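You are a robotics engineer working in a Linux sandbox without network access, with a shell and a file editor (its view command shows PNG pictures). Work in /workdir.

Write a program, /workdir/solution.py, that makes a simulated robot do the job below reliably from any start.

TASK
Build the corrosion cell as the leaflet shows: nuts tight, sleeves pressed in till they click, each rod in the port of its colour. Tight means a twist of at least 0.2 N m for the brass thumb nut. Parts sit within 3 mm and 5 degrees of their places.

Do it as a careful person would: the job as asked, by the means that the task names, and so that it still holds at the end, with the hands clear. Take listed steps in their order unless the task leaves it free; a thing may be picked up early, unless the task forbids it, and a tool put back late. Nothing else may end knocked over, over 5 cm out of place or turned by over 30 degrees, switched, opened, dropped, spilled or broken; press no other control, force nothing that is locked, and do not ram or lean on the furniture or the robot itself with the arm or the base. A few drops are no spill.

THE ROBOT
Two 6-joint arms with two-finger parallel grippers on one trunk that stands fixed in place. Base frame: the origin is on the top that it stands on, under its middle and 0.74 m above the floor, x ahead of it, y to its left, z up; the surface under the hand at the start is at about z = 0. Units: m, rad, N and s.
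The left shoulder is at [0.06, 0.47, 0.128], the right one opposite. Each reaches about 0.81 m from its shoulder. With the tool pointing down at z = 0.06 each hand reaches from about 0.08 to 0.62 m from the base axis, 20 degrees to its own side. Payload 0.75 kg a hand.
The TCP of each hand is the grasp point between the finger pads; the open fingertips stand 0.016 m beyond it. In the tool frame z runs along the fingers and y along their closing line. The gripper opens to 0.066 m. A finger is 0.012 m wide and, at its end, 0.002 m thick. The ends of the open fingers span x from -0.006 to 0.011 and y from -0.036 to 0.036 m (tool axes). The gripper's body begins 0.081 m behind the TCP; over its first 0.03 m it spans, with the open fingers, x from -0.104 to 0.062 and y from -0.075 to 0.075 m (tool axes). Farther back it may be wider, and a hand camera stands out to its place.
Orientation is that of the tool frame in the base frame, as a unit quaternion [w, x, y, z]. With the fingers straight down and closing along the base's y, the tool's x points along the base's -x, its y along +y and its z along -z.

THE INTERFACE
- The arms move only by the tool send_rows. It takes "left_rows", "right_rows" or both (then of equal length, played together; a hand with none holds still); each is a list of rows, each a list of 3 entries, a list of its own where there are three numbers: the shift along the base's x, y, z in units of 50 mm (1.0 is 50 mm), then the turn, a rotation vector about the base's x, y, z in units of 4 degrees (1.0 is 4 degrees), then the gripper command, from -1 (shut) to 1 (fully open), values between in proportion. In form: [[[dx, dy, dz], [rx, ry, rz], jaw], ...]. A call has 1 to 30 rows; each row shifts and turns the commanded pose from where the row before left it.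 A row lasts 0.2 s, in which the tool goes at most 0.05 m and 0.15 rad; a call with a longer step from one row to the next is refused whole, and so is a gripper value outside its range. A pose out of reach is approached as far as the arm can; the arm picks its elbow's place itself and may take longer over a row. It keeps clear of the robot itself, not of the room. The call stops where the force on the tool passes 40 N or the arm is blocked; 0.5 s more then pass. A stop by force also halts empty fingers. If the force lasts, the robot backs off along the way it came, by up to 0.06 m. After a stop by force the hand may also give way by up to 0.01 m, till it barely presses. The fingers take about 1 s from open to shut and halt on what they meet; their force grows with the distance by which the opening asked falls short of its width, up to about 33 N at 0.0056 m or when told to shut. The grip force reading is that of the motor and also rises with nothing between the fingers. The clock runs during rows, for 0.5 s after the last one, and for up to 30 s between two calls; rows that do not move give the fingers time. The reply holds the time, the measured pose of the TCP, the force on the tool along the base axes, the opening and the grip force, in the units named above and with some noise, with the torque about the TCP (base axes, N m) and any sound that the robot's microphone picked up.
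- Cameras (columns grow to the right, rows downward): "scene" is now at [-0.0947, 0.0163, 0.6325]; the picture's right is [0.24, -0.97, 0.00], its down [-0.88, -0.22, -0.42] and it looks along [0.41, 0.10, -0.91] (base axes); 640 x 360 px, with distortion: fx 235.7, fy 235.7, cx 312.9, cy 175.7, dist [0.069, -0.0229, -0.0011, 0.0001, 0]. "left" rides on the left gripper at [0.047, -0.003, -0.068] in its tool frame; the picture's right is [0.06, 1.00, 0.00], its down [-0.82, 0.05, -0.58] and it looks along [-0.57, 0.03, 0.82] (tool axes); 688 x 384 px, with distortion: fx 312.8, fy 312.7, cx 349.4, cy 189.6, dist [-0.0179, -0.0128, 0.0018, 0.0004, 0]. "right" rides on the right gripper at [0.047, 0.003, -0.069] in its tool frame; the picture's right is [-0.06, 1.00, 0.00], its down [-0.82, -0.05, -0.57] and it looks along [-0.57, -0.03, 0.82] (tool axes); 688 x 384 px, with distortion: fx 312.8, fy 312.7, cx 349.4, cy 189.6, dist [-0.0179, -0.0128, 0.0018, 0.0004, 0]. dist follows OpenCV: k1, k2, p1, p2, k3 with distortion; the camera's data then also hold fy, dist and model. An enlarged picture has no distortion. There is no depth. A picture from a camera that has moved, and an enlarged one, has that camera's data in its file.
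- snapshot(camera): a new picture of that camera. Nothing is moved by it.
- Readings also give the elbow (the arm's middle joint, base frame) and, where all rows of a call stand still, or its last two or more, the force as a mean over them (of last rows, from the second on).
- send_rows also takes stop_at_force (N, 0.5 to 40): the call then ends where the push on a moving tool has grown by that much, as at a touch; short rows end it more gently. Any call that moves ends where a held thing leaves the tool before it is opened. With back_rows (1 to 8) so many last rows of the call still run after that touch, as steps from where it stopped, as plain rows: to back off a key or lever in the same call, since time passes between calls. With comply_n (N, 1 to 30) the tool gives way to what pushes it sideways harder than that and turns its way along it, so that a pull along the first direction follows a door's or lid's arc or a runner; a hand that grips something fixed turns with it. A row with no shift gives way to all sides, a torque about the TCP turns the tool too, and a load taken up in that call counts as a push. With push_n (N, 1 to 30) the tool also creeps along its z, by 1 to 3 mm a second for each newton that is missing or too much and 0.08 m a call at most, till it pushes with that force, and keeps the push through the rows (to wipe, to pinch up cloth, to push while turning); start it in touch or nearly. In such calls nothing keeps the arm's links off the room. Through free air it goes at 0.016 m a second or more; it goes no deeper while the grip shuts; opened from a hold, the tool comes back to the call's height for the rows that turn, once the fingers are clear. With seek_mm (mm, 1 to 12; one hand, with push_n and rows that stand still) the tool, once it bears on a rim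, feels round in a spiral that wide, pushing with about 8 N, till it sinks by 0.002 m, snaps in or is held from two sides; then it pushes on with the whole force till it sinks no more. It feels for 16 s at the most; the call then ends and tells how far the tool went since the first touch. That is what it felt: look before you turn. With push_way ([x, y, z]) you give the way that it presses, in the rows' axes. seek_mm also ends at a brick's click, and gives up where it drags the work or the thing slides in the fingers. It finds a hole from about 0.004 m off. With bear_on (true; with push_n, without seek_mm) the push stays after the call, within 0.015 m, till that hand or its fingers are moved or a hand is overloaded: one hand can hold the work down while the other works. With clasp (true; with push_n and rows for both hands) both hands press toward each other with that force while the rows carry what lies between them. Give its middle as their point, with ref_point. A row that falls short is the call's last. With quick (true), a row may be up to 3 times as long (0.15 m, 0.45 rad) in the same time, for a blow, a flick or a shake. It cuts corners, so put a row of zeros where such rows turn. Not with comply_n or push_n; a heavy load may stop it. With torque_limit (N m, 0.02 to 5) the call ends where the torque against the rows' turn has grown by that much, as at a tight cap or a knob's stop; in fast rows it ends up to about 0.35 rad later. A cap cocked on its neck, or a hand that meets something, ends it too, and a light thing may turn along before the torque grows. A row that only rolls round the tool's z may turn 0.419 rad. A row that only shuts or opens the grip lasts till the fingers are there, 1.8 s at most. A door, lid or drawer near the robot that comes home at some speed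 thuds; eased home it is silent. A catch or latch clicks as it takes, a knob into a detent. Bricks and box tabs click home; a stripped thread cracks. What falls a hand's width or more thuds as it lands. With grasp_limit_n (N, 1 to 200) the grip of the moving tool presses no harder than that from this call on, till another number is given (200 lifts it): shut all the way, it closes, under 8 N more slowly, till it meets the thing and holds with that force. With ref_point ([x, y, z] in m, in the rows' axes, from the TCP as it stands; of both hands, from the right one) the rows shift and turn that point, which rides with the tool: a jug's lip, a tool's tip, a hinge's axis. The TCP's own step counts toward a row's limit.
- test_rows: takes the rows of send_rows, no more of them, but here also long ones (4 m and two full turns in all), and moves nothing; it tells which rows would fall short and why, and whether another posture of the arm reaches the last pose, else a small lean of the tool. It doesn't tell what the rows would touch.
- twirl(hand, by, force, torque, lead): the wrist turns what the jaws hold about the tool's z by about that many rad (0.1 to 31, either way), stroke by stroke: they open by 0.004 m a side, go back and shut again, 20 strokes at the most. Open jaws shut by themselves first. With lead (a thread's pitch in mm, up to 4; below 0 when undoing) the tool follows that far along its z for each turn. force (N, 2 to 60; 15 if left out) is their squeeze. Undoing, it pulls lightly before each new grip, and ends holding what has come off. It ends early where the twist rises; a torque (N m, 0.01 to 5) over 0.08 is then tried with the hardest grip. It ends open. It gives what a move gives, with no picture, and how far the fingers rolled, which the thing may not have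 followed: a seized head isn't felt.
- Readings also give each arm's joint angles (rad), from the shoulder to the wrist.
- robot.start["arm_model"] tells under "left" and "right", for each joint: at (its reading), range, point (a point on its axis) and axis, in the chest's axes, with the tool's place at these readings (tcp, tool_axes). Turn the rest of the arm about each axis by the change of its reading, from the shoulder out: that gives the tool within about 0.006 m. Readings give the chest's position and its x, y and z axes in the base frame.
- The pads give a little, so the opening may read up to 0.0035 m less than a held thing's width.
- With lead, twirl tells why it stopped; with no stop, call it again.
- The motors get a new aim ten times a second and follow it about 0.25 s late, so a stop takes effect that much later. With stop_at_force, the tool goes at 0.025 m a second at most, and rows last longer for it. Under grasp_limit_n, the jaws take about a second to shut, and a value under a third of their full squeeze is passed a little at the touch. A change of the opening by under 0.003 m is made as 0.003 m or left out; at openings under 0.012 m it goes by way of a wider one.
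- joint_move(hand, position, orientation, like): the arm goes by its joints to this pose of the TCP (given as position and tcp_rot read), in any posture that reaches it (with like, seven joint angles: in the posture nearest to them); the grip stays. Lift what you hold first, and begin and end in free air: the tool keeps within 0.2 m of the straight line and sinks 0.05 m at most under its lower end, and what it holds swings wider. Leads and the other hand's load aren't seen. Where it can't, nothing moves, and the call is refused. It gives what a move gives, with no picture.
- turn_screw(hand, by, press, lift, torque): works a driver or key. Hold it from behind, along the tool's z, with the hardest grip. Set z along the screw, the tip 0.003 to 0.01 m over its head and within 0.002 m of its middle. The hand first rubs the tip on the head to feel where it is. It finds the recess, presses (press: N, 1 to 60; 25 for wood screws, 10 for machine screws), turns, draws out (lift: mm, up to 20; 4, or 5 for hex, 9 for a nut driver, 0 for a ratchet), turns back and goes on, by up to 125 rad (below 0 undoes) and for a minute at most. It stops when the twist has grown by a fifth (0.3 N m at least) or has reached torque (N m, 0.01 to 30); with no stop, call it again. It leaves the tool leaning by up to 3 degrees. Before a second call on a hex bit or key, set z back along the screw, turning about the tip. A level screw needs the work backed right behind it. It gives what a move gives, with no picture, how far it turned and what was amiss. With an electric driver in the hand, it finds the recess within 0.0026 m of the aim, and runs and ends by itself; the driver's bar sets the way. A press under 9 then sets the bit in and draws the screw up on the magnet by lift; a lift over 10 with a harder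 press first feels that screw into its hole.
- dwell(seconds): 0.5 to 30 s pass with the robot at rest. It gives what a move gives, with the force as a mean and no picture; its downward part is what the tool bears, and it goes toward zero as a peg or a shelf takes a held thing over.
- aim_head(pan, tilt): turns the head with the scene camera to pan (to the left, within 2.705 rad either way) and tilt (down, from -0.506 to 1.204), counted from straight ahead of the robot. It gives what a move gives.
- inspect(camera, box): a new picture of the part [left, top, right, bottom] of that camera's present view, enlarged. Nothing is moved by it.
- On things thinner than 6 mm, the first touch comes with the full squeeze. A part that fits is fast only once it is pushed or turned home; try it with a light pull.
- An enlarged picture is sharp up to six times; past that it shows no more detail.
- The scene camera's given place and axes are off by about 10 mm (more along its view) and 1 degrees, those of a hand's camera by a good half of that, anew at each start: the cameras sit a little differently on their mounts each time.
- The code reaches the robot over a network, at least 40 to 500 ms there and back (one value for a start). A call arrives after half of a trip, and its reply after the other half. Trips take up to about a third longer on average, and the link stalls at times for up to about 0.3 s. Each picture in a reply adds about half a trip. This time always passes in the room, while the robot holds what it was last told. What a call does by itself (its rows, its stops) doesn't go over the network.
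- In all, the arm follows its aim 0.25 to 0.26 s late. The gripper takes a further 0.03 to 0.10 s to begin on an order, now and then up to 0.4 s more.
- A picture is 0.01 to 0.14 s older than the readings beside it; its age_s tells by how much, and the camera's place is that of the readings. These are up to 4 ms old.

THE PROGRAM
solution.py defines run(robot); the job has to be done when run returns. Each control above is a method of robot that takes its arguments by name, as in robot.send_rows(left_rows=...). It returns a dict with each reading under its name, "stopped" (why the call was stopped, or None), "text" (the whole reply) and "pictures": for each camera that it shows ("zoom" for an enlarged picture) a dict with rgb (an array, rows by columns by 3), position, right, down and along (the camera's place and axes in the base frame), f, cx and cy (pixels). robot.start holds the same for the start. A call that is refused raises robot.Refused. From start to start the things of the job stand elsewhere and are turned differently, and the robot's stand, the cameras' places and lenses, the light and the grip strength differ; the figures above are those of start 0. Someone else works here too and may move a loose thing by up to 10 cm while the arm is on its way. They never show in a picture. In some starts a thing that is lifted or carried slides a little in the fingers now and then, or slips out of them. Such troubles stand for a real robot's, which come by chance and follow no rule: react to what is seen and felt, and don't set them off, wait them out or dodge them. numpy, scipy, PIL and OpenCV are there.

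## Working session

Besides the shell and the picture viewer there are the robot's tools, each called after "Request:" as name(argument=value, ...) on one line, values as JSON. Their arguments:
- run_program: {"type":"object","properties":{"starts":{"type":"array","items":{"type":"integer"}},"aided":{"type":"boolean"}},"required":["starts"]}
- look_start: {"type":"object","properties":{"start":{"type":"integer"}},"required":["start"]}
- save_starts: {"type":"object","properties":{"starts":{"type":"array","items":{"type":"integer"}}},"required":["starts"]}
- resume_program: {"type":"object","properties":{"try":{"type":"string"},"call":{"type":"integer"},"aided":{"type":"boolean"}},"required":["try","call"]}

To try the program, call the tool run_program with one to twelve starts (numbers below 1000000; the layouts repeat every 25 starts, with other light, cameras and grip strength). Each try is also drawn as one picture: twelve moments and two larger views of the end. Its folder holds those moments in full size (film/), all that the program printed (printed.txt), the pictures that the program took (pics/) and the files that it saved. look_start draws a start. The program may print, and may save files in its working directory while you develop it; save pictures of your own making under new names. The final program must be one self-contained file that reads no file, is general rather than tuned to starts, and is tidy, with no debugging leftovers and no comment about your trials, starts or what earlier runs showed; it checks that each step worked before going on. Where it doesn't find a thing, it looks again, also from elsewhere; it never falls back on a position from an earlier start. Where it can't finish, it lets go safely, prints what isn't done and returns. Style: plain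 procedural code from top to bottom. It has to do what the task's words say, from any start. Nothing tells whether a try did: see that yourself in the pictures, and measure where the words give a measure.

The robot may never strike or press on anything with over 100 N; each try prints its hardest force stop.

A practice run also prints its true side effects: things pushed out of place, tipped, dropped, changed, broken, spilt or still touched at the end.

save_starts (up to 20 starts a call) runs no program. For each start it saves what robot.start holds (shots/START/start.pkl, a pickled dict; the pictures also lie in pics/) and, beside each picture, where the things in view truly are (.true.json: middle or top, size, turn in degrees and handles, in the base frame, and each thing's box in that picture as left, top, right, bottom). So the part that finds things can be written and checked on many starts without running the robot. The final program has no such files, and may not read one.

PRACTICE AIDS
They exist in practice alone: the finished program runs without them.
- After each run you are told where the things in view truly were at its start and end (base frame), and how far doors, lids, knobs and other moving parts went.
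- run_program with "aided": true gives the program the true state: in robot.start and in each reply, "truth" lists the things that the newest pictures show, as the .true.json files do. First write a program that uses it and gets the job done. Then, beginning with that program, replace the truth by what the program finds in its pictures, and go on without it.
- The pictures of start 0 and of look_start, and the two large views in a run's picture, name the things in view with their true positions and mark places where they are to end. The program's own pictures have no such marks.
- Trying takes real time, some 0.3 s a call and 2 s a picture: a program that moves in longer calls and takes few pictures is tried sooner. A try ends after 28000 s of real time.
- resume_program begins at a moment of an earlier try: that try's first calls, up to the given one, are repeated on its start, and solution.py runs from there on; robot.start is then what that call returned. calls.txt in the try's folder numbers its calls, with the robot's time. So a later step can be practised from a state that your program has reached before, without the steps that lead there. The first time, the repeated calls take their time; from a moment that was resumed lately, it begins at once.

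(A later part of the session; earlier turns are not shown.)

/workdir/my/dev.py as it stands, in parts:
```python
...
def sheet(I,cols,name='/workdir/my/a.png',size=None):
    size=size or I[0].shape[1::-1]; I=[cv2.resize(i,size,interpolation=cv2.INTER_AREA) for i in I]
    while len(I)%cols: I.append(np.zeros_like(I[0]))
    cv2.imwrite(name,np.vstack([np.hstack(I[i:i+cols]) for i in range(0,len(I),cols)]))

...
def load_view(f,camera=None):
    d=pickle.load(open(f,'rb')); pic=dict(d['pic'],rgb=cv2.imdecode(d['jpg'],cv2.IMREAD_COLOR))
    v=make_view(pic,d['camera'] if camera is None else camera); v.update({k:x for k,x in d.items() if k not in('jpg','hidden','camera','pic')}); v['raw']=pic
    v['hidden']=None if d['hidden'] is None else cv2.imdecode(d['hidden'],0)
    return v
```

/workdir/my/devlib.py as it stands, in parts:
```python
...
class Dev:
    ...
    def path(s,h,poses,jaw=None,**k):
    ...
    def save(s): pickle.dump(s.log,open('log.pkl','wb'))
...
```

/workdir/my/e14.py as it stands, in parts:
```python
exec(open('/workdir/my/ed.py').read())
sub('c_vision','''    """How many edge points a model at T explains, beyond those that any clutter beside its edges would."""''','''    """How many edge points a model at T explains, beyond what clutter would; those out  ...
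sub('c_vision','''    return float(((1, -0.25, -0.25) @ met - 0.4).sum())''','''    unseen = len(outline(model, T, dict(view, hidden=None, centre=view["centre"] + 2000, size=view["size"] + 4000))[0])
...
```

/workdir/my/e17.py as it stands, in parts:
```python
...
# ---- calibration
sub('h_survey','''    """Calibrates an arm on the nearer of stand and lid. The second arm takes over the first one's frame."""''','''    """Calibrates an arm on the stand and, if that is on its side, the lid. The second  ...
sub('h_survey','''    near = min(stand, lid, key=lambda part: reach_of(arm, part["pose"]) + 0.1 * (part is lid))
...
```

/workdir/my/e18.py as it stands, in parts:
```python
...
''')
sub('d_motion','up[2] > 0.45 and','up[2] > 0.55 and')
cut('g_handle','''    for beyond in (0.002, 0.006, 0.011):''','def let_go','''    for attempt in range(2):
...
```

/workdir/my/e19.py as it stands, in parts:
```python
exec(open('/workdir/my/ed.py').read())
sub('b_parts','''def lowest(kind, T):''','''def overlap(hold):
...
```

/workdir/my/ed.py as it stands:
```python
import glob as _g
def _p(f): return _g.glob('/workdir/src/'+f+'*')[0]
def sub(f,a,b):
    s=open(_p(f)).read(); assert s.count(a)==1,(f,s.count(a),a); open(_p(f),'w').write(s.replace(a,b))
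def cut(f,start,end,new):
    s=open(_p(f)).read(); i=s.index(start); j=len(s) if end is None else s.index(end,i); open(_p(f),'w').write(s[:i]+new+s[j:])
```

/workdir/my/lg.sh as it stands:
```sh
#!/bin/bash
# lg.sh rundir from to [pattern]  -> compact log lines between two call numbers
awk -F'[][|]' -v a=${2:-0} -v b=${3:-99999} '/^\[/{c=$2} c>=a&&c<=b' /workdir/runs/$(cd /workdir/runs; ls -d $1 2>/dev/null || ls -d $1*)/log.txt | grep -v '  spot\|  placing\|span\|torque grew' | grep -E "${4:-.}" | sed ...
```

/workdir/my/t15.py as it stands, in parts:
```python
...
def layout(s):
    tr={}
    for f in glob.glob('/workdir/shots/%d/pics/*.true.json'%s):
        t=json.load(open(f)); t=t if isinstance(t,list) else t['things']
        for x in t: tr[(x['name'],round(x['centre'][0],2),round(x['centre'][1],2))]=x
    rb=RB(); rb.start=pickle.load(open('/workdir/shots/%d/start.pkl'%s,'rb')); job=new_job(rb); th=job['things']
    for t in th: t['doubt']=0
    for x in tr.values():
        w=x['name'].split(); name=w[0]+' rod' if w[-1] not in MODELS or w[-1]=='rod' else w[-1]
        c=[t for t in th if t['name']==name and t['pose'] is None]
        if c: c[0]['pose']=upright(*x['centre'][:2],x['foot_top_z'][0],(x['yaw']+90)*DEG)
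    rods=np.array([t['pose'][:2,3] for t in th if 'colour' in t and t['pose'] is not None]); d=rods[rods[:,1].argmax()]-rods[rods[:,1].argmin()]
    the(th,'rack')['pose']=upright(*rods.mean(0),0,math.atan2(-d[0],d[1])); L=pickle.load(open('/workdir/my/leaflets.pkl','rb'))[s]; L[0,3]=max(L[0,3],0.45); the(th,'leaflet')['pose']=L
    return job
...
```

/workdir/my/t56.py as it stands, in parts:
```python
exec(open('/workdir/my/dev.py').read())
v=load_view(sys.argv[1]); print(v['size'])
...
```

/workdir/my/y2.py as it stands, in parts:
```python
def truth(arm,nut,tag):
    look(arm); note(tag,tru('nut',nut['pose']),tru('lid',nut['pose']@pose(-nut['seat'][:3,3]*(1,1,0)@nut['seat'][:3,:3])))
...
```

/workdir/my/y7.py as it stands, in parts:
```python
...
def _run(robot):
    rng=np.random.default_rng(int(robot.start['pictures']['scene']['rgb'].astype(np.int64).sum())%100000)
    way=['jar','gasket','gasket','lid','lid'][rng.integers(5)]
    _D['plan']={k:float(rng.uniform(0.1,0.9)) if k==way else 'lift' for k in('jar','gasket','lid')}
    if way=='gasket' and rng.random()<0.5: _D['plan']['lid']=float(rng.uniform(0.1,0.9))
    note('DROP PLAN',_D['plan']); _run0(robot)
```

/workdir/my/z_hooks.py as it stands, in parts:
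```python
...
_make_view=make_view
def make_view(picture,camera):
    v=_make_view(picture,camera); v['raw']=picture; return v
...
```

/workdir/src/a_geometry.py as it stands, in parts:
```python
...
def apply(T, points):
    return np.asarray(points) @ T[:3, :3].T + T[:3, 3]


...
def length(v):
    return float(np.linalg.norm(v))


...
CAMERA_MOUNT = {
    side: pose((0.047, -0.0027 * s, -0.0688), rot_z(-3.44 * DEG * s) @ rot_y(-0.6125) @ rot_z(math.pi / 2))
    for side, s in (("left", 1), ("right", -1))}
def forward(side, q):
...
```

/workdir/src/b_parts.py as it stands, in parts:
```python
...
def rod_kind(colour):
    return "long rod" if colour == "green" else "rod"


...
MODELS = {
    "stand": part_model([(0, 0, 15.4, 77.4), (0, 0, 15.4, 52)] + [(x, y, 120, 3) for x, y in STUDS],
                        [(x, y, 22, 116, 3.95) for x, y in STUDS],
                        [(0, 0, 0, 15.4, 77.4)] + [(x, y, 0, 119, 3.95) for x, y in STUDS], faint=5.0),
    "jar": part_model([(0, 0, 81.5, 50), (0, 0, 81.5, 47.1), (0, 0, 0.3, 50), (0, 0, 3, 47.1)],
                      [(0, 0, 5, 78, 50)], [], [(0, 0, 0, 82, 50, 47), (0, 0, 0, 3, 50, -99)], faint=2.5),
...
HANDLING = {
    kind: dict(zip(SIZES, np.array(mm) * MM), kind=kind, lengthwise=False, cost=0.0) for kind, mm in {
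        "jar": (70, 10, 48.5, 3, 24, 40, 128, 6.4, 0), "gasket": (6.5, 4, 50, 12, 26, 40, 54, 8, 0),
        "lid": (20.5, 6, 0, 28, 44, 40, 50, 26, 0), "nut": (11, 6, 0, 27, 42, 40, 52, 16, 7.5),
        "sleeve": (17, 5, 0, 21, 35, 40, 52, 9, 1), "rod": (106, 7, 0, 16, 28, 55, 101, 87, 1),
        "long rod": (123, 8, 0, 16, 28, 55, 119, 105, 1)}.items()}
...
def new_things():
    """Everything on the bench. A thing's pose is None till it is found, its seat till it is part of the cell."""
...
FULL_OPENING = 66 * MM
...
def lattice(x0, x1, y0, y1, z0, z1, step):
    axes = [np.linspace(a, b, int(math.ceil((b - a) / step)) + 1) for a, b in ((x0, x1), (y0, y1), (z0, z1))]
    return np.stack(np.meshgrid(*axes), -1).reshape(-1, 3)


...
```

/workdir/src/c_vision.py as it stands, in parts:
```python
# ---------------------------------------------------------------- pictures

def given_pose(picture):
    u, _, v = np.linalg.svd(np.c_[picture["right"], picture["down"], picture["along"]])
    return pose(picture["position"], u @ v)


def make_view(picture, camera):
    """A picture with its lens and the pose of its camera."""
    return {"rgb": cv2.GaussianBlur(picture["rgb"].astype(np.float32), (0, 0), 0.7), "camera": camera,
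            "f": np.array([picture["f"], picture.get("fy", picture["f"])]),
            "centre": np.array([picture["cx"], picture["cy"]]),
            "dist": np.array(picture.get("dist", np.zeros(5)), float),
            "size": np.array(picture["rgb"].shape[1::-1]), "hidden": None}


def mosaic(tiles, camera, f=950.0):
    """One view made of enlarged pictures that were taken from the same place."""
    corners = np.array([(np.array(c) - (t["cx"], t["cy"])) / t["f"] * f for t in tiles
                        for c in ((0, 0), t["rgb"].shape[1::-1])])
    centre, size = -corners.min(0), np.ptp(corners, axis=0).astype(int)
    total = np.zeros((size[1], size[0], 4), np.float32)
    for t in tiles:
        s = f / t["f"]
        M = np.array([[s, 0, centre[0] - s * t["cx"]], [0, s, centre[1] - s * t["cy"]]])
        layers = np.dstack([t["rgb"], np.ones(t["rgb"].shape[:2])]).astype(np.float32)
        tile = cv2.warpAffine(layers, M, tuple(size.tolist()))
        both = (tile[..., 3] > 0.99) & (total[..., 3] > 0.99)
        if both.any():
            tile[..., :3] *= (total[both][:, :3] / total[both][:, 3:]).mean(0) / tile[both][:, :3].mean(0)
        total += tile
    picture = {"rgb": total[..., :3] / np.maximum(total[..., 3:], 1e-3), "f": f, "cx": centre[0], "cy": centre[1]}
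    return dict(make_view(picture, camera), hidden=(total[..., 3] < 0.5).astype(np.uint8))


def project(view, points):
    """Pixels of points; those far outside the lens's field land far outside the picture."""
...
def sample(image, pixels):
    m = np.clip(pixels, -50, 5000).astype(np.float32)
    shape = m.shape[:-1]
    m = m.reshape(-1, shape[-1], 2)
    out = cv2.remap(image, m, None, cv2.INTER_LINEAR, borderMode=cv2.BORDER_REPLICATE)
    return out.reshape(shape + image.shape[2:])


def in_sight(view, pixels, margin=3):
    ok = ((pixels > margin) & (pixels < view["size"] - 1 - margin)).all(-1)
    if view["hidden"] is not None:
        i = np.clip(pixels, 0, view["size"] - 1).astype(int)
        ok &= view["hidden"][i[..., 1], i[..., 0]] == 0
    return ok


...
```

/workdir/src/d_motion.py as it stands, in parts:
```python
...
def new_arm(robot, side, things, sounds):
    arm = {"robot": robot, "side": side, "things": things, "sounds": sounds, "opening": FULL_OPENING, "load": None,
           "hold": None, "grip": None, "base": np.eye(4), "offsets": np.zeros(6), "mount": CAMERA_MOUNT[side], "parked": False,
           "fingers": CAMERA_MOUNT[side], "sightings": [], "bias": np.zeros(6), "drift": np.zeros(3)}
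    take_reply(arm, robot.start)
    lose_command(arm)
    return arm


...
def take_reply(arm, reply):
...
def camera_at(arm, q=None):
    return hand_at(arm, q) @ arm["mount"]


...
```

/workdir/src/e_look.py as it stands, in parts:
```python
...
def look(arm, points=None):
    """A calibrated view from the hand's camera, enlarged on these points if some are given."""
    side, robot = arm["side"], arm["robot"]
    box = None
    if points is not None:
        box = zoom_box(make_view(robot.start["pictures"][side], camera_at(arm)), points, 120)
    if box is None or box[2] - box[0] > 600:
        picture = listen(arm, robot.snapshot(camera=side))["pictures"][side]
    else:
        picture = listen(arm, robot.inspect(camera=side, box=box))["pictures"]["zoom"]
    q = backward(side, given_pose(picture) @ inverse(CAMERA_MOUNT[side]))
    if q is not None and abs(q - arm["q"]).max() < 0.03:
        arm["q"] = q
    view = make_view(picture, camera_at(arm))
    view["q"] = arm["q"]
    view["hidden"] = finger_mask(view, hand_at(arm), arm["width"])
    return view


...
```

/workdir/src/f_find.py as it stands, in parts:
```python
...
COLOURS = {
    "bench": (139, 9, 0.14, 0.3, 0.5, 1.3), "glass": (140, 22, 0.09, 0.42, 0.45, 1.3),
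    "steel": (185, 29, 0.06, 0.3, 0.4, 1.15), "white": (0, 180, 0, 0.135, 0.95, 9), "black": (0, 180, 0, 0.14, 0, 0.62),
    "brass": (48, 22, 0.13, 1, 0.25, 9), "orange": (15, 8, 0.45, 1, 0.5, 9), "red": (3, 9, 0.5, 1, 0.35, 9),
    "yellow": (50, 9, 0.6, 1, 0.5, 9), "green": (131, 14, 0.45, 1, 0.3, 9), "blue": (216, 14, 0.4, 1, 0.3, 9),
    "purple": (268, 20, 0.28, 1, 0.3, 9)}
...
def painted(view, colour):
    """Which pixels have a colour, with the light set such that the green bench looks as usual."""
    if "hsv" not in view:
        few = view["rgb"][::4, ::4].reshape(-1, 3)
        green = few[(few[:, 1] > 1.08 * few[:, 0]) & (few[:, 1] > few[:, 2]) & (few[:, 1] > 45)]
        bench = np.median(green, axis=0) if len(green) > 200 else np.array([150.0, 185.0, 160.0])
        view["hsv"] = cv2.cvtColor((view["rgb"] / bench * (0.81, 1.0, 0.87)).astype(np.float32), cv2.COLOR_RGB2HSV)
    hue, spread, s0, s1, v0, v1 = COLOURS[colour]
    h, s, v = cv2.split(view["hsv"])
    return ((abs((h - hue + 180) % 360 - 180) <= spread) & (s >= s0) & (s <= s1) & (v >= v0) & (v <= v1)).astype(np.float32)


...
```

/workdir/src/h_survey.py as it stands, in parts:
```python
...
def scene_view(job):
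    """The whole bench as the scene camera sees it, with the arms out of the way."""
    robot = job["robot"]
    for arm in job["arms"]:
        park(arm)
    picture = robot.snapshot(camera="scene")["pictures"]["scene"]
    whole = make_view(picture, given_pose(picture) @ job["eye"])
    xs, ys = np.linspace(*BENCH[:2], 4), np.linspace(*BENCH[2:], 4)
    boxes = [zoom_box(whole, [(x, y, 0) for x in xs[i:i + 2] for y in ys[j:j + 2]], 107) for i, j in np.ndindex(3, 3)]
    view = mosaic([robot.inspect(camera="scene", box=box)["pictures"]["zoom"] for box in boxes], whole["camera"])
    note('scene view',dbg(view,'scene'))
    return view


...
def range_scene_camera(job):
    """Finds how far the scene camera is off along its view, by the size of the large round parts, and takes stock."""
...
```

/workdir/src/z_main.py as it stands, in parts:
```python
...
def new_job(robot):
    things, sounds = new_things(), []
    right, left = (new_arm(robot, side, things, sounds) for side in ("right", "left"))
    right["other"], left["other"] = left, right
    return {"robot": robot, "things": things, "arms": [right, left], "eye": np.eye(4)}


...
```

Request:
save_starts(starts=[175,176,177,178,179,180,181,182,183,184,185,186,187,188,189,190,191,192,193,194])

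```text
shots/175: start.pkl, pics/000_scene.true.json, pics/000_right.true.json, pics/000_left.true.json
shots/176: start.pkl, pics/000_scene.true.json, pics/000_right.true.json, pics/000_left.true.json
shots/177: start.pkl, pics/000_scene.true.json, pics/000_right.true.json, pics/000_left.true.json
shots/178: start.pkl, pics/000_scene.true.json, pics/000_right.true.json, pics/000_left.true.json
shots/179: start.pkl, pics/000_scene.true.json, pics/000_right.true.json, pics/000_left.true.json
shots/180: start.pkl, pics/000_scene.true.json, pics/000_right.true.json, pics/000_left.true.json
shots/181: start.pkl, pics/000_scene.true.json, pics/000_right.true.json, pics/000_left.true.json
shots/182: start.pkl, pics/000_scene.true.json, pics/000_right.true.json, pics/000_left.true.json
shots/183: start.pkl, pics/000_scene.true.json, pics/000_right.true.json, pics/000_left.true.json
shots/184: start.pkl, pics/000_scene.true.json, pics/000_right.true.json, pics/000_left.true.json
shots/185: start.pkl, pics/000_scene.true.json, pics/000_right.true.json, pics/000_left.true.json
shots/186: start.pkl, pics/000_scene.true.json, pics/000_right.true.json, pics/000_left.true.json
shots/187: start.pkl, pics/000_scene.true.json, pics/000_right.true.json, pics/000_left.true.json
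shots/188: start.pkl, pics/000_scene.true.json, pics/000_right.true.json, pics/000_left.true.json
shots/189: start.pkl, pics/000_scene.true.json, pics/000_right.true.json, pics/000_left.true.json
shots/190: start.pkl, pics/000_scene.true.json, pics/000_right.true.json, pics/000_left.true.json
shots/191: start.pkl, pics/000_scene.true.json, pics/000_right.true.json, pics/000_left.true.json
shots/192: start.pkl, pics/000_scene.true.json, pics/000_right.true.json, pics/000_left.true.json
shots/193: start.pkl, pics/000_scene.true.json, pics/000_right.true.json, pics/000_left.true.json
shots/194: start.pkl, pics/000_scene.true.json, pics/000_right.true.json, pics/000_left.true.json
```

Request:
save_starts(starts=[200,201,202,203,204,205,206,207,208,209,210,211,212,213,214,215,216,217,218,219])

```text
shots/200: start.pkl, pics/000_scene.true.json, pics/000_right.true.json, pics/000_left.true.json
shots/201: start.pkl, pics/000_scene.true.json, pics/000_right.true.json, pics/000_left.true.json
shots/202: start.pkl, pics/000_scene.true.json, pics/000_right.true.json, pics/000_left.true.json
shots/203: start.pkl, pics/000_scene.true.json, pics/000_right.true.json, pics/000_left.true.json
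shots/204: start.pkl, pics/000_scene.true.json, pics/000_right.true.json, pics/000_left.true.json
shots/205: start.pkl, pics/000_scene.true.json, pics/000_right.true.json, pics/000_left.true.json
shots/206: start.pkl, pics/000_scene.true.json, pics/000_right.true.json, pics/000_left.true.json
shots/207: start.pkl, pics/000_scene.true.json, pics/000_right.true.json, pics/000_left.true.json
shots/208: start.pkl, pics/000_scene.true.json, pics/000_right.true.json, pics/000_left.true.json
shots/209: start.pkl, pics/000_scene.true.json, pics/000_right.true.json, pics/000_left.true.json
shots/210: start.pkl, pics/000_scene.true.json, pics/000_right.true.json, pics/000_left.true.json
shots/211: start.pkl, pics/000_scene.true.json, pics/000_right.true.json, pics/000_left.true.json
shots/212: start.pkl, pics/000_scene.true.json, pics/000_right.true.json, pics/000_left.true.json
shots/213: start.pkl, pics/000_scene.true.json, pics/000_right.true.json, pics/000_left.true.json
shots/214: start.pkl, pics/000_scene.true.json, pics/000_right.true.json, pics/000_left.true.json
shots/215: start.pkl, pics/000_scene.true.json, pics/000_right.true.json, pics/000_left.true.json
shots/216: start.pkl, pics/000_scene.true.json, pics/000_right.true.json, pics/000_left.true.json
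shots/217: start.pkl, pics/000_scene.true.json, pics/000_right.true.json, pics/000_left.true.json
shots/218: start.pkl, pics/000_scene.true.json, pics/000_right.true.json, pics/000_left.true.json
shots/219: start.pkl, pics/000_scene.true.json, pics/000_right.true.json, pics/000_left.true.json
```

```bash
cd /workdir; cat > my/t57.py <<'EOF'
exec(open('/workdir/my/dev.py').read())
rows=[]
S=sorted(int(s) for s in os.listdir('shots'))
for s in S:
    st=pickle.load(open('shots/%d/start.pkl'%s,'rb')); r=[s]
    for cam in('scene','left','right'):
        p=st['pictures'][cam]; v=make_view(p,given_pose(p))
        u=project(v,lattice(0.1,0.6,-0.55,0.55,0,0,0.01)); c=sample(v['rgb'],u[in_sight(v,u)][None])[0]
        c=c[(c[:,1]>1.05*c[:,0])&(c[:,1]>60)]
        m=np.median(c,0); r+= [m[1],m[0]/m[1],m[2]/m[1]]
    rows.append(r)
A=np.array(rows); np.save('my/light.npy',A)
print(np.percentile(A[:,1:],[0,2,10,50,90,98,100],axis=0))
pick=[int(A[f(A[:,c]),0]) for c in (1,2,3) for f in(np.argmin,np.argmax)]+[int(A[i,0]) for i in np.argsort(-A[:,3])[1:4]]+[int(A[i,0]) for i in np.argsort(-A[:,1])[1:3]]+[int(A[np.argsort(A[:,1])[1],0])]
print(pick); I=[]
for s in pick:
    im=cv2.imread('shots/%d/pics/000_scene.png'%s); cv2.putText(im,str(s),(5,25),0,0.8,(0,255,255),2); I.append(im)
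sheet(I,3,size=(520,292))
EOF
python3 my/t57.py
```

```text
[[111.74   0.76   0.83 112.51   0.75   0.82 113.39   0.78   0.8 ]
 [113.16   0.81   0.83 132.18   0.78   0.84 123.11   0.8    0.85]
 [120.83   0.82   0.86 142.88   0.82   0.86 137.69   0.83   0.87]
 [140.66   0.85   0.9  168.58   0.87   0.91 157.3    0.86   0.9 ]
 [157.31   0.89   0.95 194.73   0.91   0.96 176.86   0.89   0.95]
 [165.27   0.91   0.96 221.09   0.94   0.99 208.22   0.92   0.97]
 [177.59   0.93   0.99 227.84   0.95   1.01 235.82   0.93   0.98]]
[15, 162, 156, 213, 154, 158, 156, 102, 109, 109, 157, 208]
```

View /workdir/my/a.png

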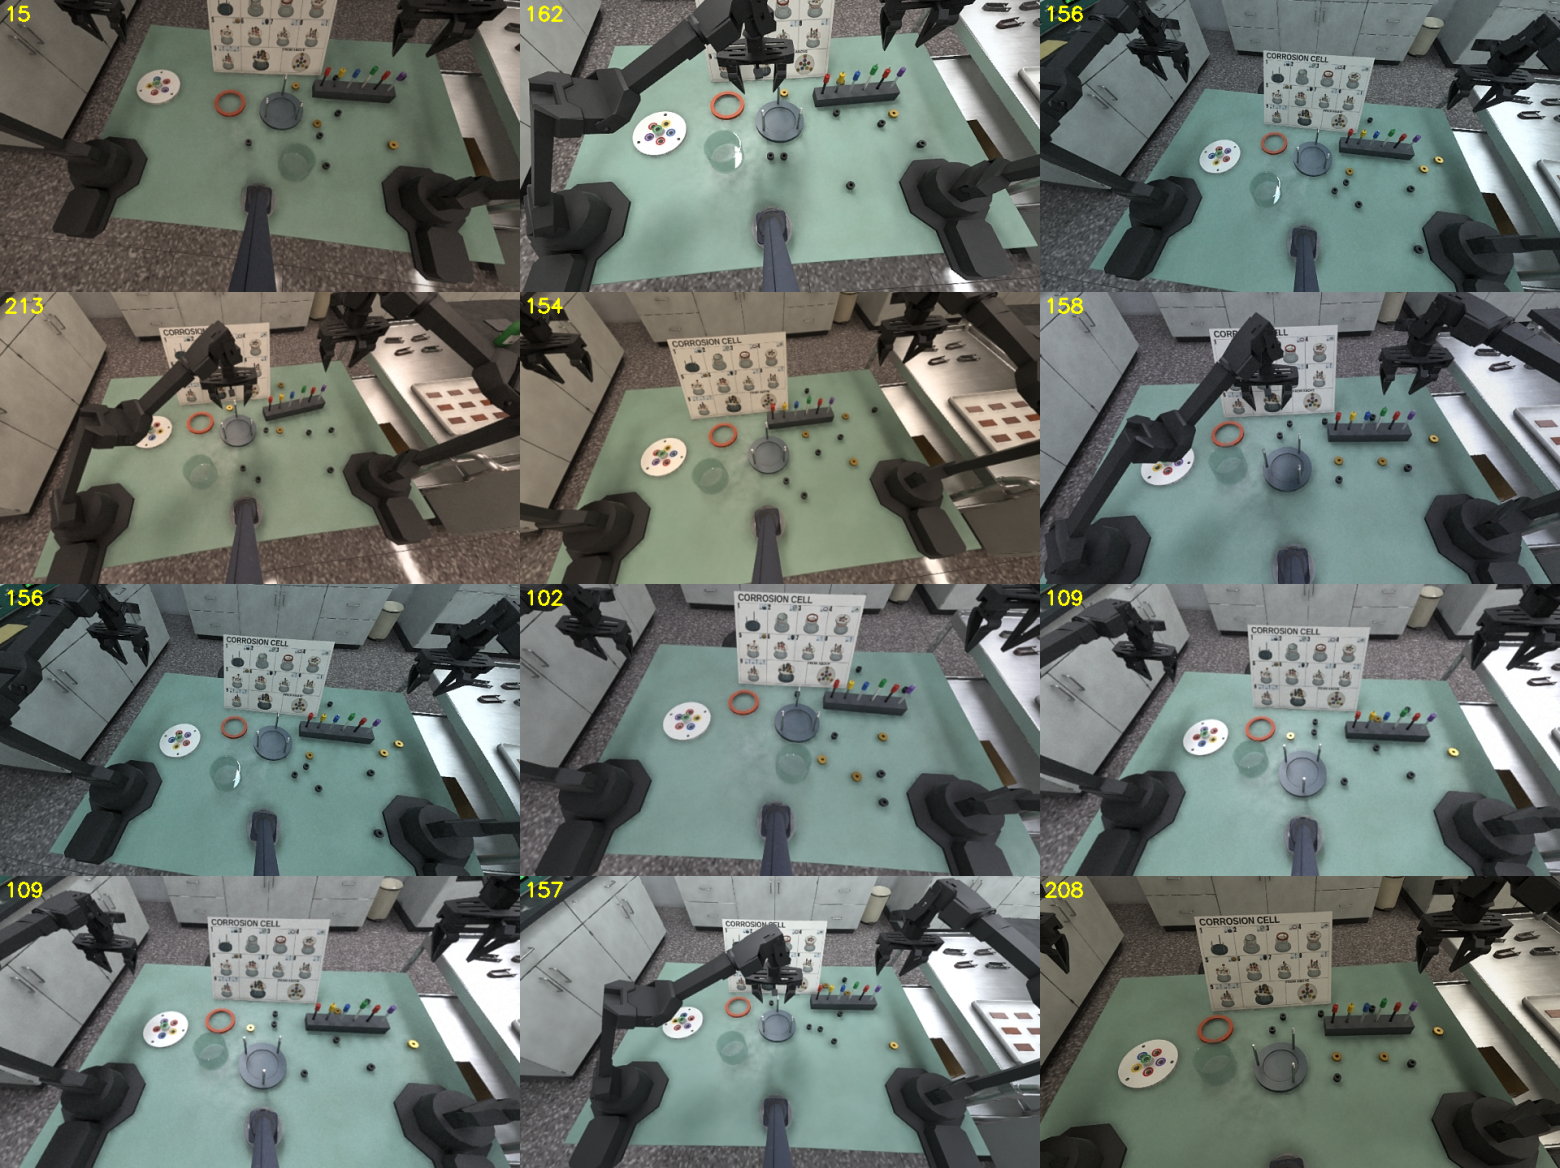

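```bash
cd /workdir && ls runs/040_start54/pics | head -24 | tr '\n' ' '; cat > my/t58.py <<'EOF'
import cv2,glob,sys,numpy as np
np.set_printoptions(precision=2,suppress=True,linewidth=200)
for r in sys.argv[1:]:
    fs=sorted(glob.glob(r+'/pics/*.png')); i=next(k for k,f in enumerate(fs) if 'zoom' in f)
    out=[]
    for f in [fs[0] if 'scene' in fs[0] else [g for g in fs if 'scene' in g][0]]+fs[i-1:i+9]:
        c=cv2.imread(f)[::2,::2,::-1].reshape(-1,3).astype(float); c=c[(c[:,1]>1.1*c[:,0])&(c[:,1]>70)]; m=np.median(c,0); out.append('%.0f/%.2f/%.2f'%(m[1],m[0]/m[1],m[2]/m[1]))
    print(r[-7:],*out)
EOF
python3 my/t58.py runs/040_start5[0-6] runs/040_start60
```

```text
000_left.json 000_left.png 000_right.json 000_right.png 000_scene.json 000_scene.png 011_scene.json 011_scene.png 012_zoom.json 012_zoom.png 013_zoom.json 013_zoom.png 014_zoom.json 014_zoom.png 015_zoom.json 015_zoom.png 016_zoom.json 016_zoom.png 017_zoom.json 017_zoom.png 018_zoom.json 018_zoom.png 019_zoom.json 019_zoom.png start50 138/0.90/0.85 140/0.90/0.85 141/0.90/0.85 129/0.88/0.85 144/0.90/0.85 124/0.90/0.85 142/0.88/0.85 146/0.88/0.86 140/0.90/0.86 148/0.90/0.86 167/0.90/0.86
start51 137/0.87/0.85 137/0.87/0.85 164/0.88/0.87 152/0.88/0.86 168/0.88/0.87 154/0.88/0.87 170/0.89/0.87 167/0.89/0.86 166/0.87/0.87 168/0.89/0.87 169/0.89/0.86
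start52 133/0.80/0.96 133/0.80/0.97 163/0.82/0.96 151/0.81/0.97 166/0.82/0.97 151/0.81/0.97 162/0.83/0.98 163/0.82/0.96 149/0.81/0.97 159/0.82/0.97 160/0.82/0.97
start53 164/0.85/0.88 164/0.85/0.88 200/0.85/0.88 185/0.85/0.89 204/0.85/0.88 161/0.86/0.89 200/0.86/0.89 189/0.85/0.88 186/0.85/0.89 200/0.86/0.89 166/0.84/0.88
start54 175/0.80/1.03 174/0.80/1.03 204/0.79/1.02 188/0.80/1.03 207/0.80/1.03 168/0.80/1.04 198/0.81/1.04 177/0.79/1.02 204/0.80/1.03 200/0.81/1.03 205/0.80/1.02
start55 129/0.88/0.85 128/0.88/0.85 152/0.89/0.87 142/0.89/0.87 156/0.89/0.87 145/0.89/0.88 157/0.90/0.88 151/0.89/0.87 148/0.89/0.88 154/0.90/0.88 152/0.89/0.87
start56 167/0.87/0.84 164/0.87/0.84 191/0.87/0.84 177/0.87/0.84 194/0.87/0.84 178/0.87/0.84 191/0.88/0.85 168/0.86/0.84 179/0.87/0.85 188/0.88/0.85 189/0.87/0.84
start60 108/0.89/0.81 110/0.89/0.80 nan/nan/nan 117/0.90/0.81 131/0.91/0.82 108/0.51/0.78 129/0.91/0.84 131/0.89/0.82 108/0.52/0.80 92/0.74/0.63 86/0.67/0.56
numpy/_core/fromnumeric.py:3860: RuntimeWarning: Mean of empty slice.
  return _methods._mean(a, axis=axis, dtype=dtype,
numpy/_core/_methods.py:136: RuntimeWarning: invalid value encountered in divide
  ret = um.true_divide(
```

```bash
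cd /workdir && cat > my/e20.py <<'EOF'
exec(open('/workdir/my/ed.py').read())
cut('c_vision','def make_view(','def mosaic(','''def make_view(picture, camera, tint=1.0):
    """A picture with its lens and the pose of its camera. The tint takes its colour cast away, but not from glare."""
    rgb = picture["rgb"] * np.float32(tint)
    if np.ndim(tint):
        rgb += np.clip((picture["rgb"] - np.float32(235)) / 20, 0, 1) * (rgb.max(2, keepdims=True) - rgb)
    return {"rgb": cv2.GaussianBlur(rgb.astype(np.float32), (0, 0), 0.7), "camera": camera,
            "f": np.array([picture["f"], picture.get("fy", picture["f"])]),
            "centre": np.array([picture["cx"], picture["cy"]]),
            "dist": np.array(picture.get("dist", np.zeros(5)), float),
            "size": np.array(picture["rgb"].shape[1::-1]), "hidden": None}


def tint_of(picture):
    """The gains that give the bench its usual green in a camera's picture of it."""
    view = make_view(picture, given_pose(picture))
    pixels = project(view, lattice(0.1, 0.6, -0.55, 0.55, 0, 0, 0.005))
    pixels = pixels[in_sight(view, pixels)]
    if len(pixels) < 50:
        return np.ones(3)
    colours = sample(view["rgb"], pixels[None])[0] + 1
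    hues = (colours / colours[:, 1:2])[colours[:, 1] > 0.6 * np.percentile(colours[:, 1], 85)]
    alike = [(abs(hues - hue).max(1) < 0.025) * (hue[0] * hue[2] < 0.9) for hue in hues[::len(hues) // 200 + 1]]
    most = max(alike, key=np.sum)
    return BENCH_GREEN / np.median(hues[most], axis=0) if most.any() else np.ones(3)


''')
sub('c_vision','''# ---------------------------------------------------------------- pictures
''','''# ---------------------------------------------------------------- pictures

BENCH_GREEN = np.array([0.81, 1.0, 0.87])

''')
sub('c_vision','def mosaic(tiles, camera, f=950.0):','def mosaic(tiles, camera, tint, f=950.0):')
sub('c_vision','''layers = np.dstack([t["rgb"], np.ones(t["rgb"].shape[:2])]).astype(np.float32)''','''layers = np.dstack([balanced(t["rgb"], tint), np.ones(t["rgb"].shape[:2], np.float32)])''')
cut('c_vision','def make_view(','''    return {"rgb": cv2''','''def balanced(rgb, tint):
    """The colours without their cast; glare stays white."""
    glare, rgb = np.clip((rgb - np.float32(235)) / 20, 0, 1), rgb * np.float32(tint)
    return rgb + glare * (rgb.max(2, keepdims=True) - rgb)


def make_view(picture, camera, tint=None):
    """A picture with its lens and the pose of its camera."""
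    rgb = picture["rgb"] if tint is None else balanced(picture["rgb"], tint)
''')
sub('h_survey','''for box in boxes], whole["camera"])''','''for box in boxes], whole["camera"],
                  job["tint"])''')
sub('e_look','''    view = make_view(picture, camera_at(arm))
''','''    view = make_view(picture, camera_at(arm), arm["tint"])
''')
cut('d_motion','''    arm = {"robot": robot''','''    take_reply(arm, robot.start)''','''    arm = {"robot": robot, "side": side, "things": things, "sounds": sounds, "parked": False,
           "opening": FULL_OPENING, "load": None, "hold": None, "grip": None,
           "base": np.eye(4), "offsets": np.zeros(6), "bias": np.zeros(6), "drift": np.zeros(3),
           "mount": CAMERA_MOUNT[side], "fingers": CAMERA_MOUNT[side], "sightings": [],
           "tint": tint_of(robot.start["pictures"][side])}
''')
sub('z_main','''"arms": [right, left], "eye": np.eye(4)}''','''"arms": [right, left], "eye": np.eye(4),
            "tint": tint_of(robot.start["pictures"]["scene"])}''')
cut('f_find','''        few = view["rgb"][::4''','''    hue, spread''','''        few = view["rgb"][::4, ::4].reshape(-1, 3) + 1
        green = few[(abs(few / few[:, 1:2] - BENCH_GREEN).max(1) < 0.06) & (few[:, 1] > 45)]
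        bench = np.median(green, axis=0) if len(green) > 200 else 185 * BENCH_GREEN
        view["hsv"] = cv2.cvtColor((view["rgb"] / bench * BENCH_GREEN).astype(np.float32), cv2.COLOR_RGB2HSV)
''')
EOF
python3 my/e20.py && sed -i 's/^def make_view(picture,camera):/def make_view(picture,camera,tint=None):/; s/v=_make_view(picture,camera); v\[.raw.\]=picture; return v/v=_make_view(picture,camera,tint); v["raw"]=picture; v["tint"]=tint; return v/' my/z_hooks.py && cat >> my/dev.py <<'EOF'
import json,functools
@functools.cache
def run_tint(run,cam):
    p=json.load(open(run+'/pics/000_%s.json'%cam)); p['rgb']=cv2.imread(run+'/pics/000_%s.png'%cam)[:,:,::-1]; return tint_of(p)
def load_tinted(f):
    """a saved view with the tint of its camera (for runs before 041 it is worked out here)"""
    v=load_view(f); run=os.path.dirname(os.path.dirname(f))
    if 'tint' not in v:
        cam='scene' if 'q' not in v else min(('left','right'),key=lambda s:length((forward(s,v['q'])@CAMERA_MOUNT[s]-v['camera'])[:3,3]))
        v['tint']=run_tint(run,cam)
    if v['tint'] is not None: v['rgb']=make_view(v['raw'],v['camera'],v['tint'])['rgb']
    return v
EOF
cat > my/t59.py <<'EOF'
exec(open('/workdir/my/dev.py').read())
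A=np.load('my/light.npy'); E=[]
for r in A:
    st=pickle.load(open('shots/%d/start.pkl'%r[0],'rb'))
    e=[(BENCH_GREEN/tint_of(st['pictures'][c]))[[0,2]]-r[2+3*k:4+3*k] for k,c in enumerate(('scene','left','right'))]; E.append(e)
    if abs(np.array(e)).max()>0.025: print(int(r[0]),np.array(e).ravel(),r[1:])
print(np.std(E,0),np.mean(E,0))
EOF
python3 my/t59.py
```

```text
9 [ 0.    0.   -0.03  0.   -0.   -0.  ] [163.82   0.87   0.91 175.43   0.93   0.92 171.43   0.87   0.91]
[[0. 0.]
 [0. 0.]
 [0. 0.]] [[0. 0.]
 [0. 0.]
 [0. 0.]]
```

```bash
cd /workdir && W=200 my/lg.sh 040_start60 780 1000 'purple|TROUBLE' | grep -v 'any way\|searching' | head -24; cat > my/t60.py <<'EOF'
exec(open('/workdir/my/dev.py').read())
import re
R={}
for run in sorted(glob.glob('runs/040_*')+glob.glob('runs/038_*')+glob.glob('runs/033_*')):
    for m in re.finditer(r'measure (\w+) rod #(\d+) \(.*?\) ([\d.]+)',open(run+'/log.txt').read()):
        if float(m[3])<0.6: continue
        f=glob.glob(run+'/dbg/%03d_*.pkl'%int(m[2]))[0]; v=load_tinted(f); T=v['T']; z=HANDLING[rod_kind(m[1])]['height']
        px=project(v,apply(T,lattice(-0.003,0.003,-0.003,0.003,z-0.014,z+0.002,0.003))); ok=in_sight(v,px)
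        if ok.sum()<10: continue
        h,s,val=cv2.cvtColor(sample(v['rgb'],px[None]),cv2.COLOR_RGB2HSV)[0][ok].T; d=(h-COLOURS[m[1]][0]+180)%360-180
        R.setdefault(m[1],[]).append((np.median(d),np.median(s),np.median(val),((abs(d)<24)&(s>0.18)).mean(),f))
pickle.dump(R,open('my/rodcol.pkl','wb'))
for c,r in R.items():
    a=np.array([x[:4] for x in r]); print(c,len(r),*np.percentile(a,[0,3,50,97,100],axis=0).T); print('   ',[x[4][5:] for x in sorted(r,key=lambda x:x[3])[:2]])
EOF
python3 my/t60.py
```

```text
780 STEP install_next ['purple rod'] 
809 measure purple rod #181 (336.8 -355.0 6.3 | -0.2 -0.2 0.0) 0.54 
809 PLAN purple rod right [50. 15.] 1.041072853602371
812 measure purple rod #182 (337.4 -362.6 7.5 | -0.1 -0.3 0.0) 0.94 
812 TROUBLE the purple rod is not where it was File "solution.py", line 1377, in locate
814 STEP install_next ['purple rod'] 
843 measure purple rod #191 (336.4 -354.9 5.8 | -0.3 -0.1 0.0) 0.57 
843 PLAN purple rod right [350. 15.] 1.043445113454312
846 measure purple rod #192 (337.3 -362.6 6.8 | 0 -0.2 0.0) 0.91 
846 TROUBLE the purple rod is not where it was File "solution.py", line 1377, in locate
848 STEP install_next ['purple rod'] 
877 measure purple rod #201 (335.4 -352.6 5.8 | -0.1 -0.1 0.0) 0.54 
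877 PLAN purple rod right [80. 15.] 1.07918572698372
880 measure purple rod #202 (337.6 -362.9 7.7 | -0.1 -0.4 0.0) 0.90 
880 TROUBLE the purple rod is not where it was File "solution.py", line 1377, in locate
882 STEP install_next ['purple rod'] 
911 measure purple rod #211 (336.4 -355.1 6.0 | -0.2 -0.1 -0.0) 0.55 
911 PLAN purple rod right [320. 15.] 1.0804753468336623
914 measure purple rod #212 (337.3 -362.9 6.8 | -0.1 -0.2 0.0) 0.88 
914 TROUBLE the purple rod is not where it was File "solution.py", line 1377, in locate
916 STEP install_next ['purple rod'] 
945 measure purple rod #221 (336.3 -354.7 5.6 | -0.1 0 -0.0) 0.57 
945 PLAN purple rod right [290. 15.] 1.112236286073799
948 measure purple rod #222 (337.3 -363.0 6.5 | 0 -0.2 0.0) 0.90 
green 88 [-3.85 -3.14 -0.62  0.43  0.71] [0.54 0.55 0.63 0.66 0.66] [ 73.51  80.75 104.65 140.22 143.18] [1. 1. 1. 1. 1.]
    ['033_start12/dbg/153_long_rod.pkl', '033_start12/dbg/154_long_rod.pkl']
red 170 [0.52 0.91 1.75 3.53 4.81] [0.56 0.62 0.73 0.78 0.8 ] [ 60.67  77.46 123.14 168.76 178.68] [0.97 1.   1.   1.   1.  ]
    ['038_start33/dbg/201_rod.pkl', '033_start12/dbg/161_rod.pkl']
yellow 85 [-2.78 -2.39 -0.92  0.74  1.43] [0.68 0.71 0.84 0.87 0.89] [109.93 113.82 153.7  190.12 196.72] [1. 1. 1. 1. 1.]
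    ['033_start12/dbg/177_rod.pkl', '033_start12/dbg/178_rod.pkl']
blue 80 [-1.63 -1.41 -0.07  2.87  4.01] [0.5  0.51 0.67 0.69 0.7 ] [ 78.57  80.2  111.22 142.83 151.75] [1. 1. 1. 1. 1.]
    ['033_start12/dbg/185_rod.pkl', '033_start12/dbg/186_rod.pkl']
purple 86 [-4.9  -4.48 -0.76  2.37  2.87] [0.25 0.27 0.44 0.46 0.46] [ 68.49  83.02 105.01 149.83 153.04] [0.6  0.87 0.97 1.   1.  ]
    ['038_start29/dbg/205_rod.pkl', '038_start27/dbg/204_rod.pkl']
```

```bash
cd /workdir && cat > my/t61.py <<'EOF'
exec(open('/workdir/my/dev.py').read())
import re,time
def note(*a): pass
dbg=lambda *a,**k:''
def pic(f):
    p=json.load(open(f[:-4]+'.json')); p['rgb']=cv2.imread(f)[:,:,::-1]; return p
for run in sys.argv[1:]:
    t0=time.time(); fs=sorted(glob.glob(run+'/pics/*.png')); i=next(k for k,f in enumerate(fs) if 'zoom' in f)
    s=int(run.split('start')[1]); truth=json.load(open('shots/%d/pics/000_scene.true.json'%(s%25))); truth=truth['things'] if isinstance(truth,dict) else truth
    job={'things':new_things(),'tint':run_tint(run,'scene')}
    scene_view=lambda job: mosaic([pic(f) for f in fs[i:i+9]],given_pose(pic(fs[i-1])),job['tint'])
    range_scene_camera(job); out=[]
    for t in job['things']:
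        if t['pose'] is None: out.append('NO '+t['name'])
        elif t['kind'] in MODELS:
            c=[x for x in truth if t['name'].split()[0] in x['name']]; d=min([length(np.subtract(x['centre'][:2],t['pose'][:2,3])) for x in c] or [0])
            if d>0.04: out.append('?%s %.0f,%.0f'%(t['name'],*t['pose'][:2,3]*1e3))
    print(run[5:],'%.0fs'%(time.time()-t0),'range %.0f'%(job['eye'][2,3]*1e3),*out,flush=True)
EOF
(timeout 570 python3 my/t61.py runs/040_start5[4-9] runs/038_start2* > my/o1.txt 2>&1 & timeout 570 python3 my/t61.py runs/040_start6* runs/040_start5[0-3] runs/038_start3* > my/o2.txt 2>&1; wait); cat my/o1.txt my/o2.txt
```

```text
040_start54 29s range 15 ?sleeve 221,-217 ?sleeve 274,-321 ?sleeve 74,-127
040_start55 29s range 0 ?sleeve 242,-191 ?sleeve 333,-142 ?sleeve 137,-340
040_start56 28s range 15 ?sleeve 251,-366 ?sleeve 574,-263 ?sleeve 61,-341
040_start58 29s range -15 ?sleeve 441,-20 ?sleeve 442,-149 ?sleeve 207,-154
040_start59 28s range 15 ?sleeve 298,-225 ?sleeve 205,-311 ?sleeve 170,-108
038_start25 30s range 15 ?sleeve 410,-38 ?sleeve 376,-441 ?sleeve 259,79
038_start27 27s range -15 ?sleeve 594,-319 ?sleeve 62,-295 ?sleeve 143,-308
038_start28 26s range -15 ?sleeve 171,-117 ?sleeve 251,-280 ?sleeve 185,-377
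038_start29 20s range -15 ?sleeve 207,-192 ?sleeve 260,-296 ?sleeve 59,-105
040_start60 30s range -15 ?sleeve 333,99 ?sleeve 127,-303
040_start62 28s range -15 NO jar ?sleeve 184,-49 ?sleeve 279,-369 ?sleeve 328,-235
040_start63 28s range -30 ?nut 528,-242 ?sleeve 277,-122 ?sleeve 72,-326 ?sleeve 73,-56
040_start50 30s range -15 ?sleeve 410,-30 ?sleeve 257,86 ?sleeve 379,-436
040_start51 29s range 0 ?sleeve 206,-420 ?sleeve 166,-367
040_start52 29s range 0 ?sleeve 171,-322 ?sleeve 88,-310 ?sleeve 624,-326 ?sleeve 523,-489 NO sleeve
040_start53 27s range 15 ?sleeve 195,-371 ?sleeve 172,-112 ?sleeve 257,-272
038_start30 26s range -15 ?sleeve 253,-188 ?sleeve 343,-141 ?sleeve 144,-331
038_start33 19s range -45 ?sleeve 445,-22 ?sleeve 448,-152 ?sleeve 212,-162
038_start34 26s range 0 ?sleeve 297,-207 ?sleeve 205,-295 ?sleeve 167,-92
038_start35 26s range -15 ?sleeve 308,69 ?sleeve 303,-37 ?sleeve 101,-345
```

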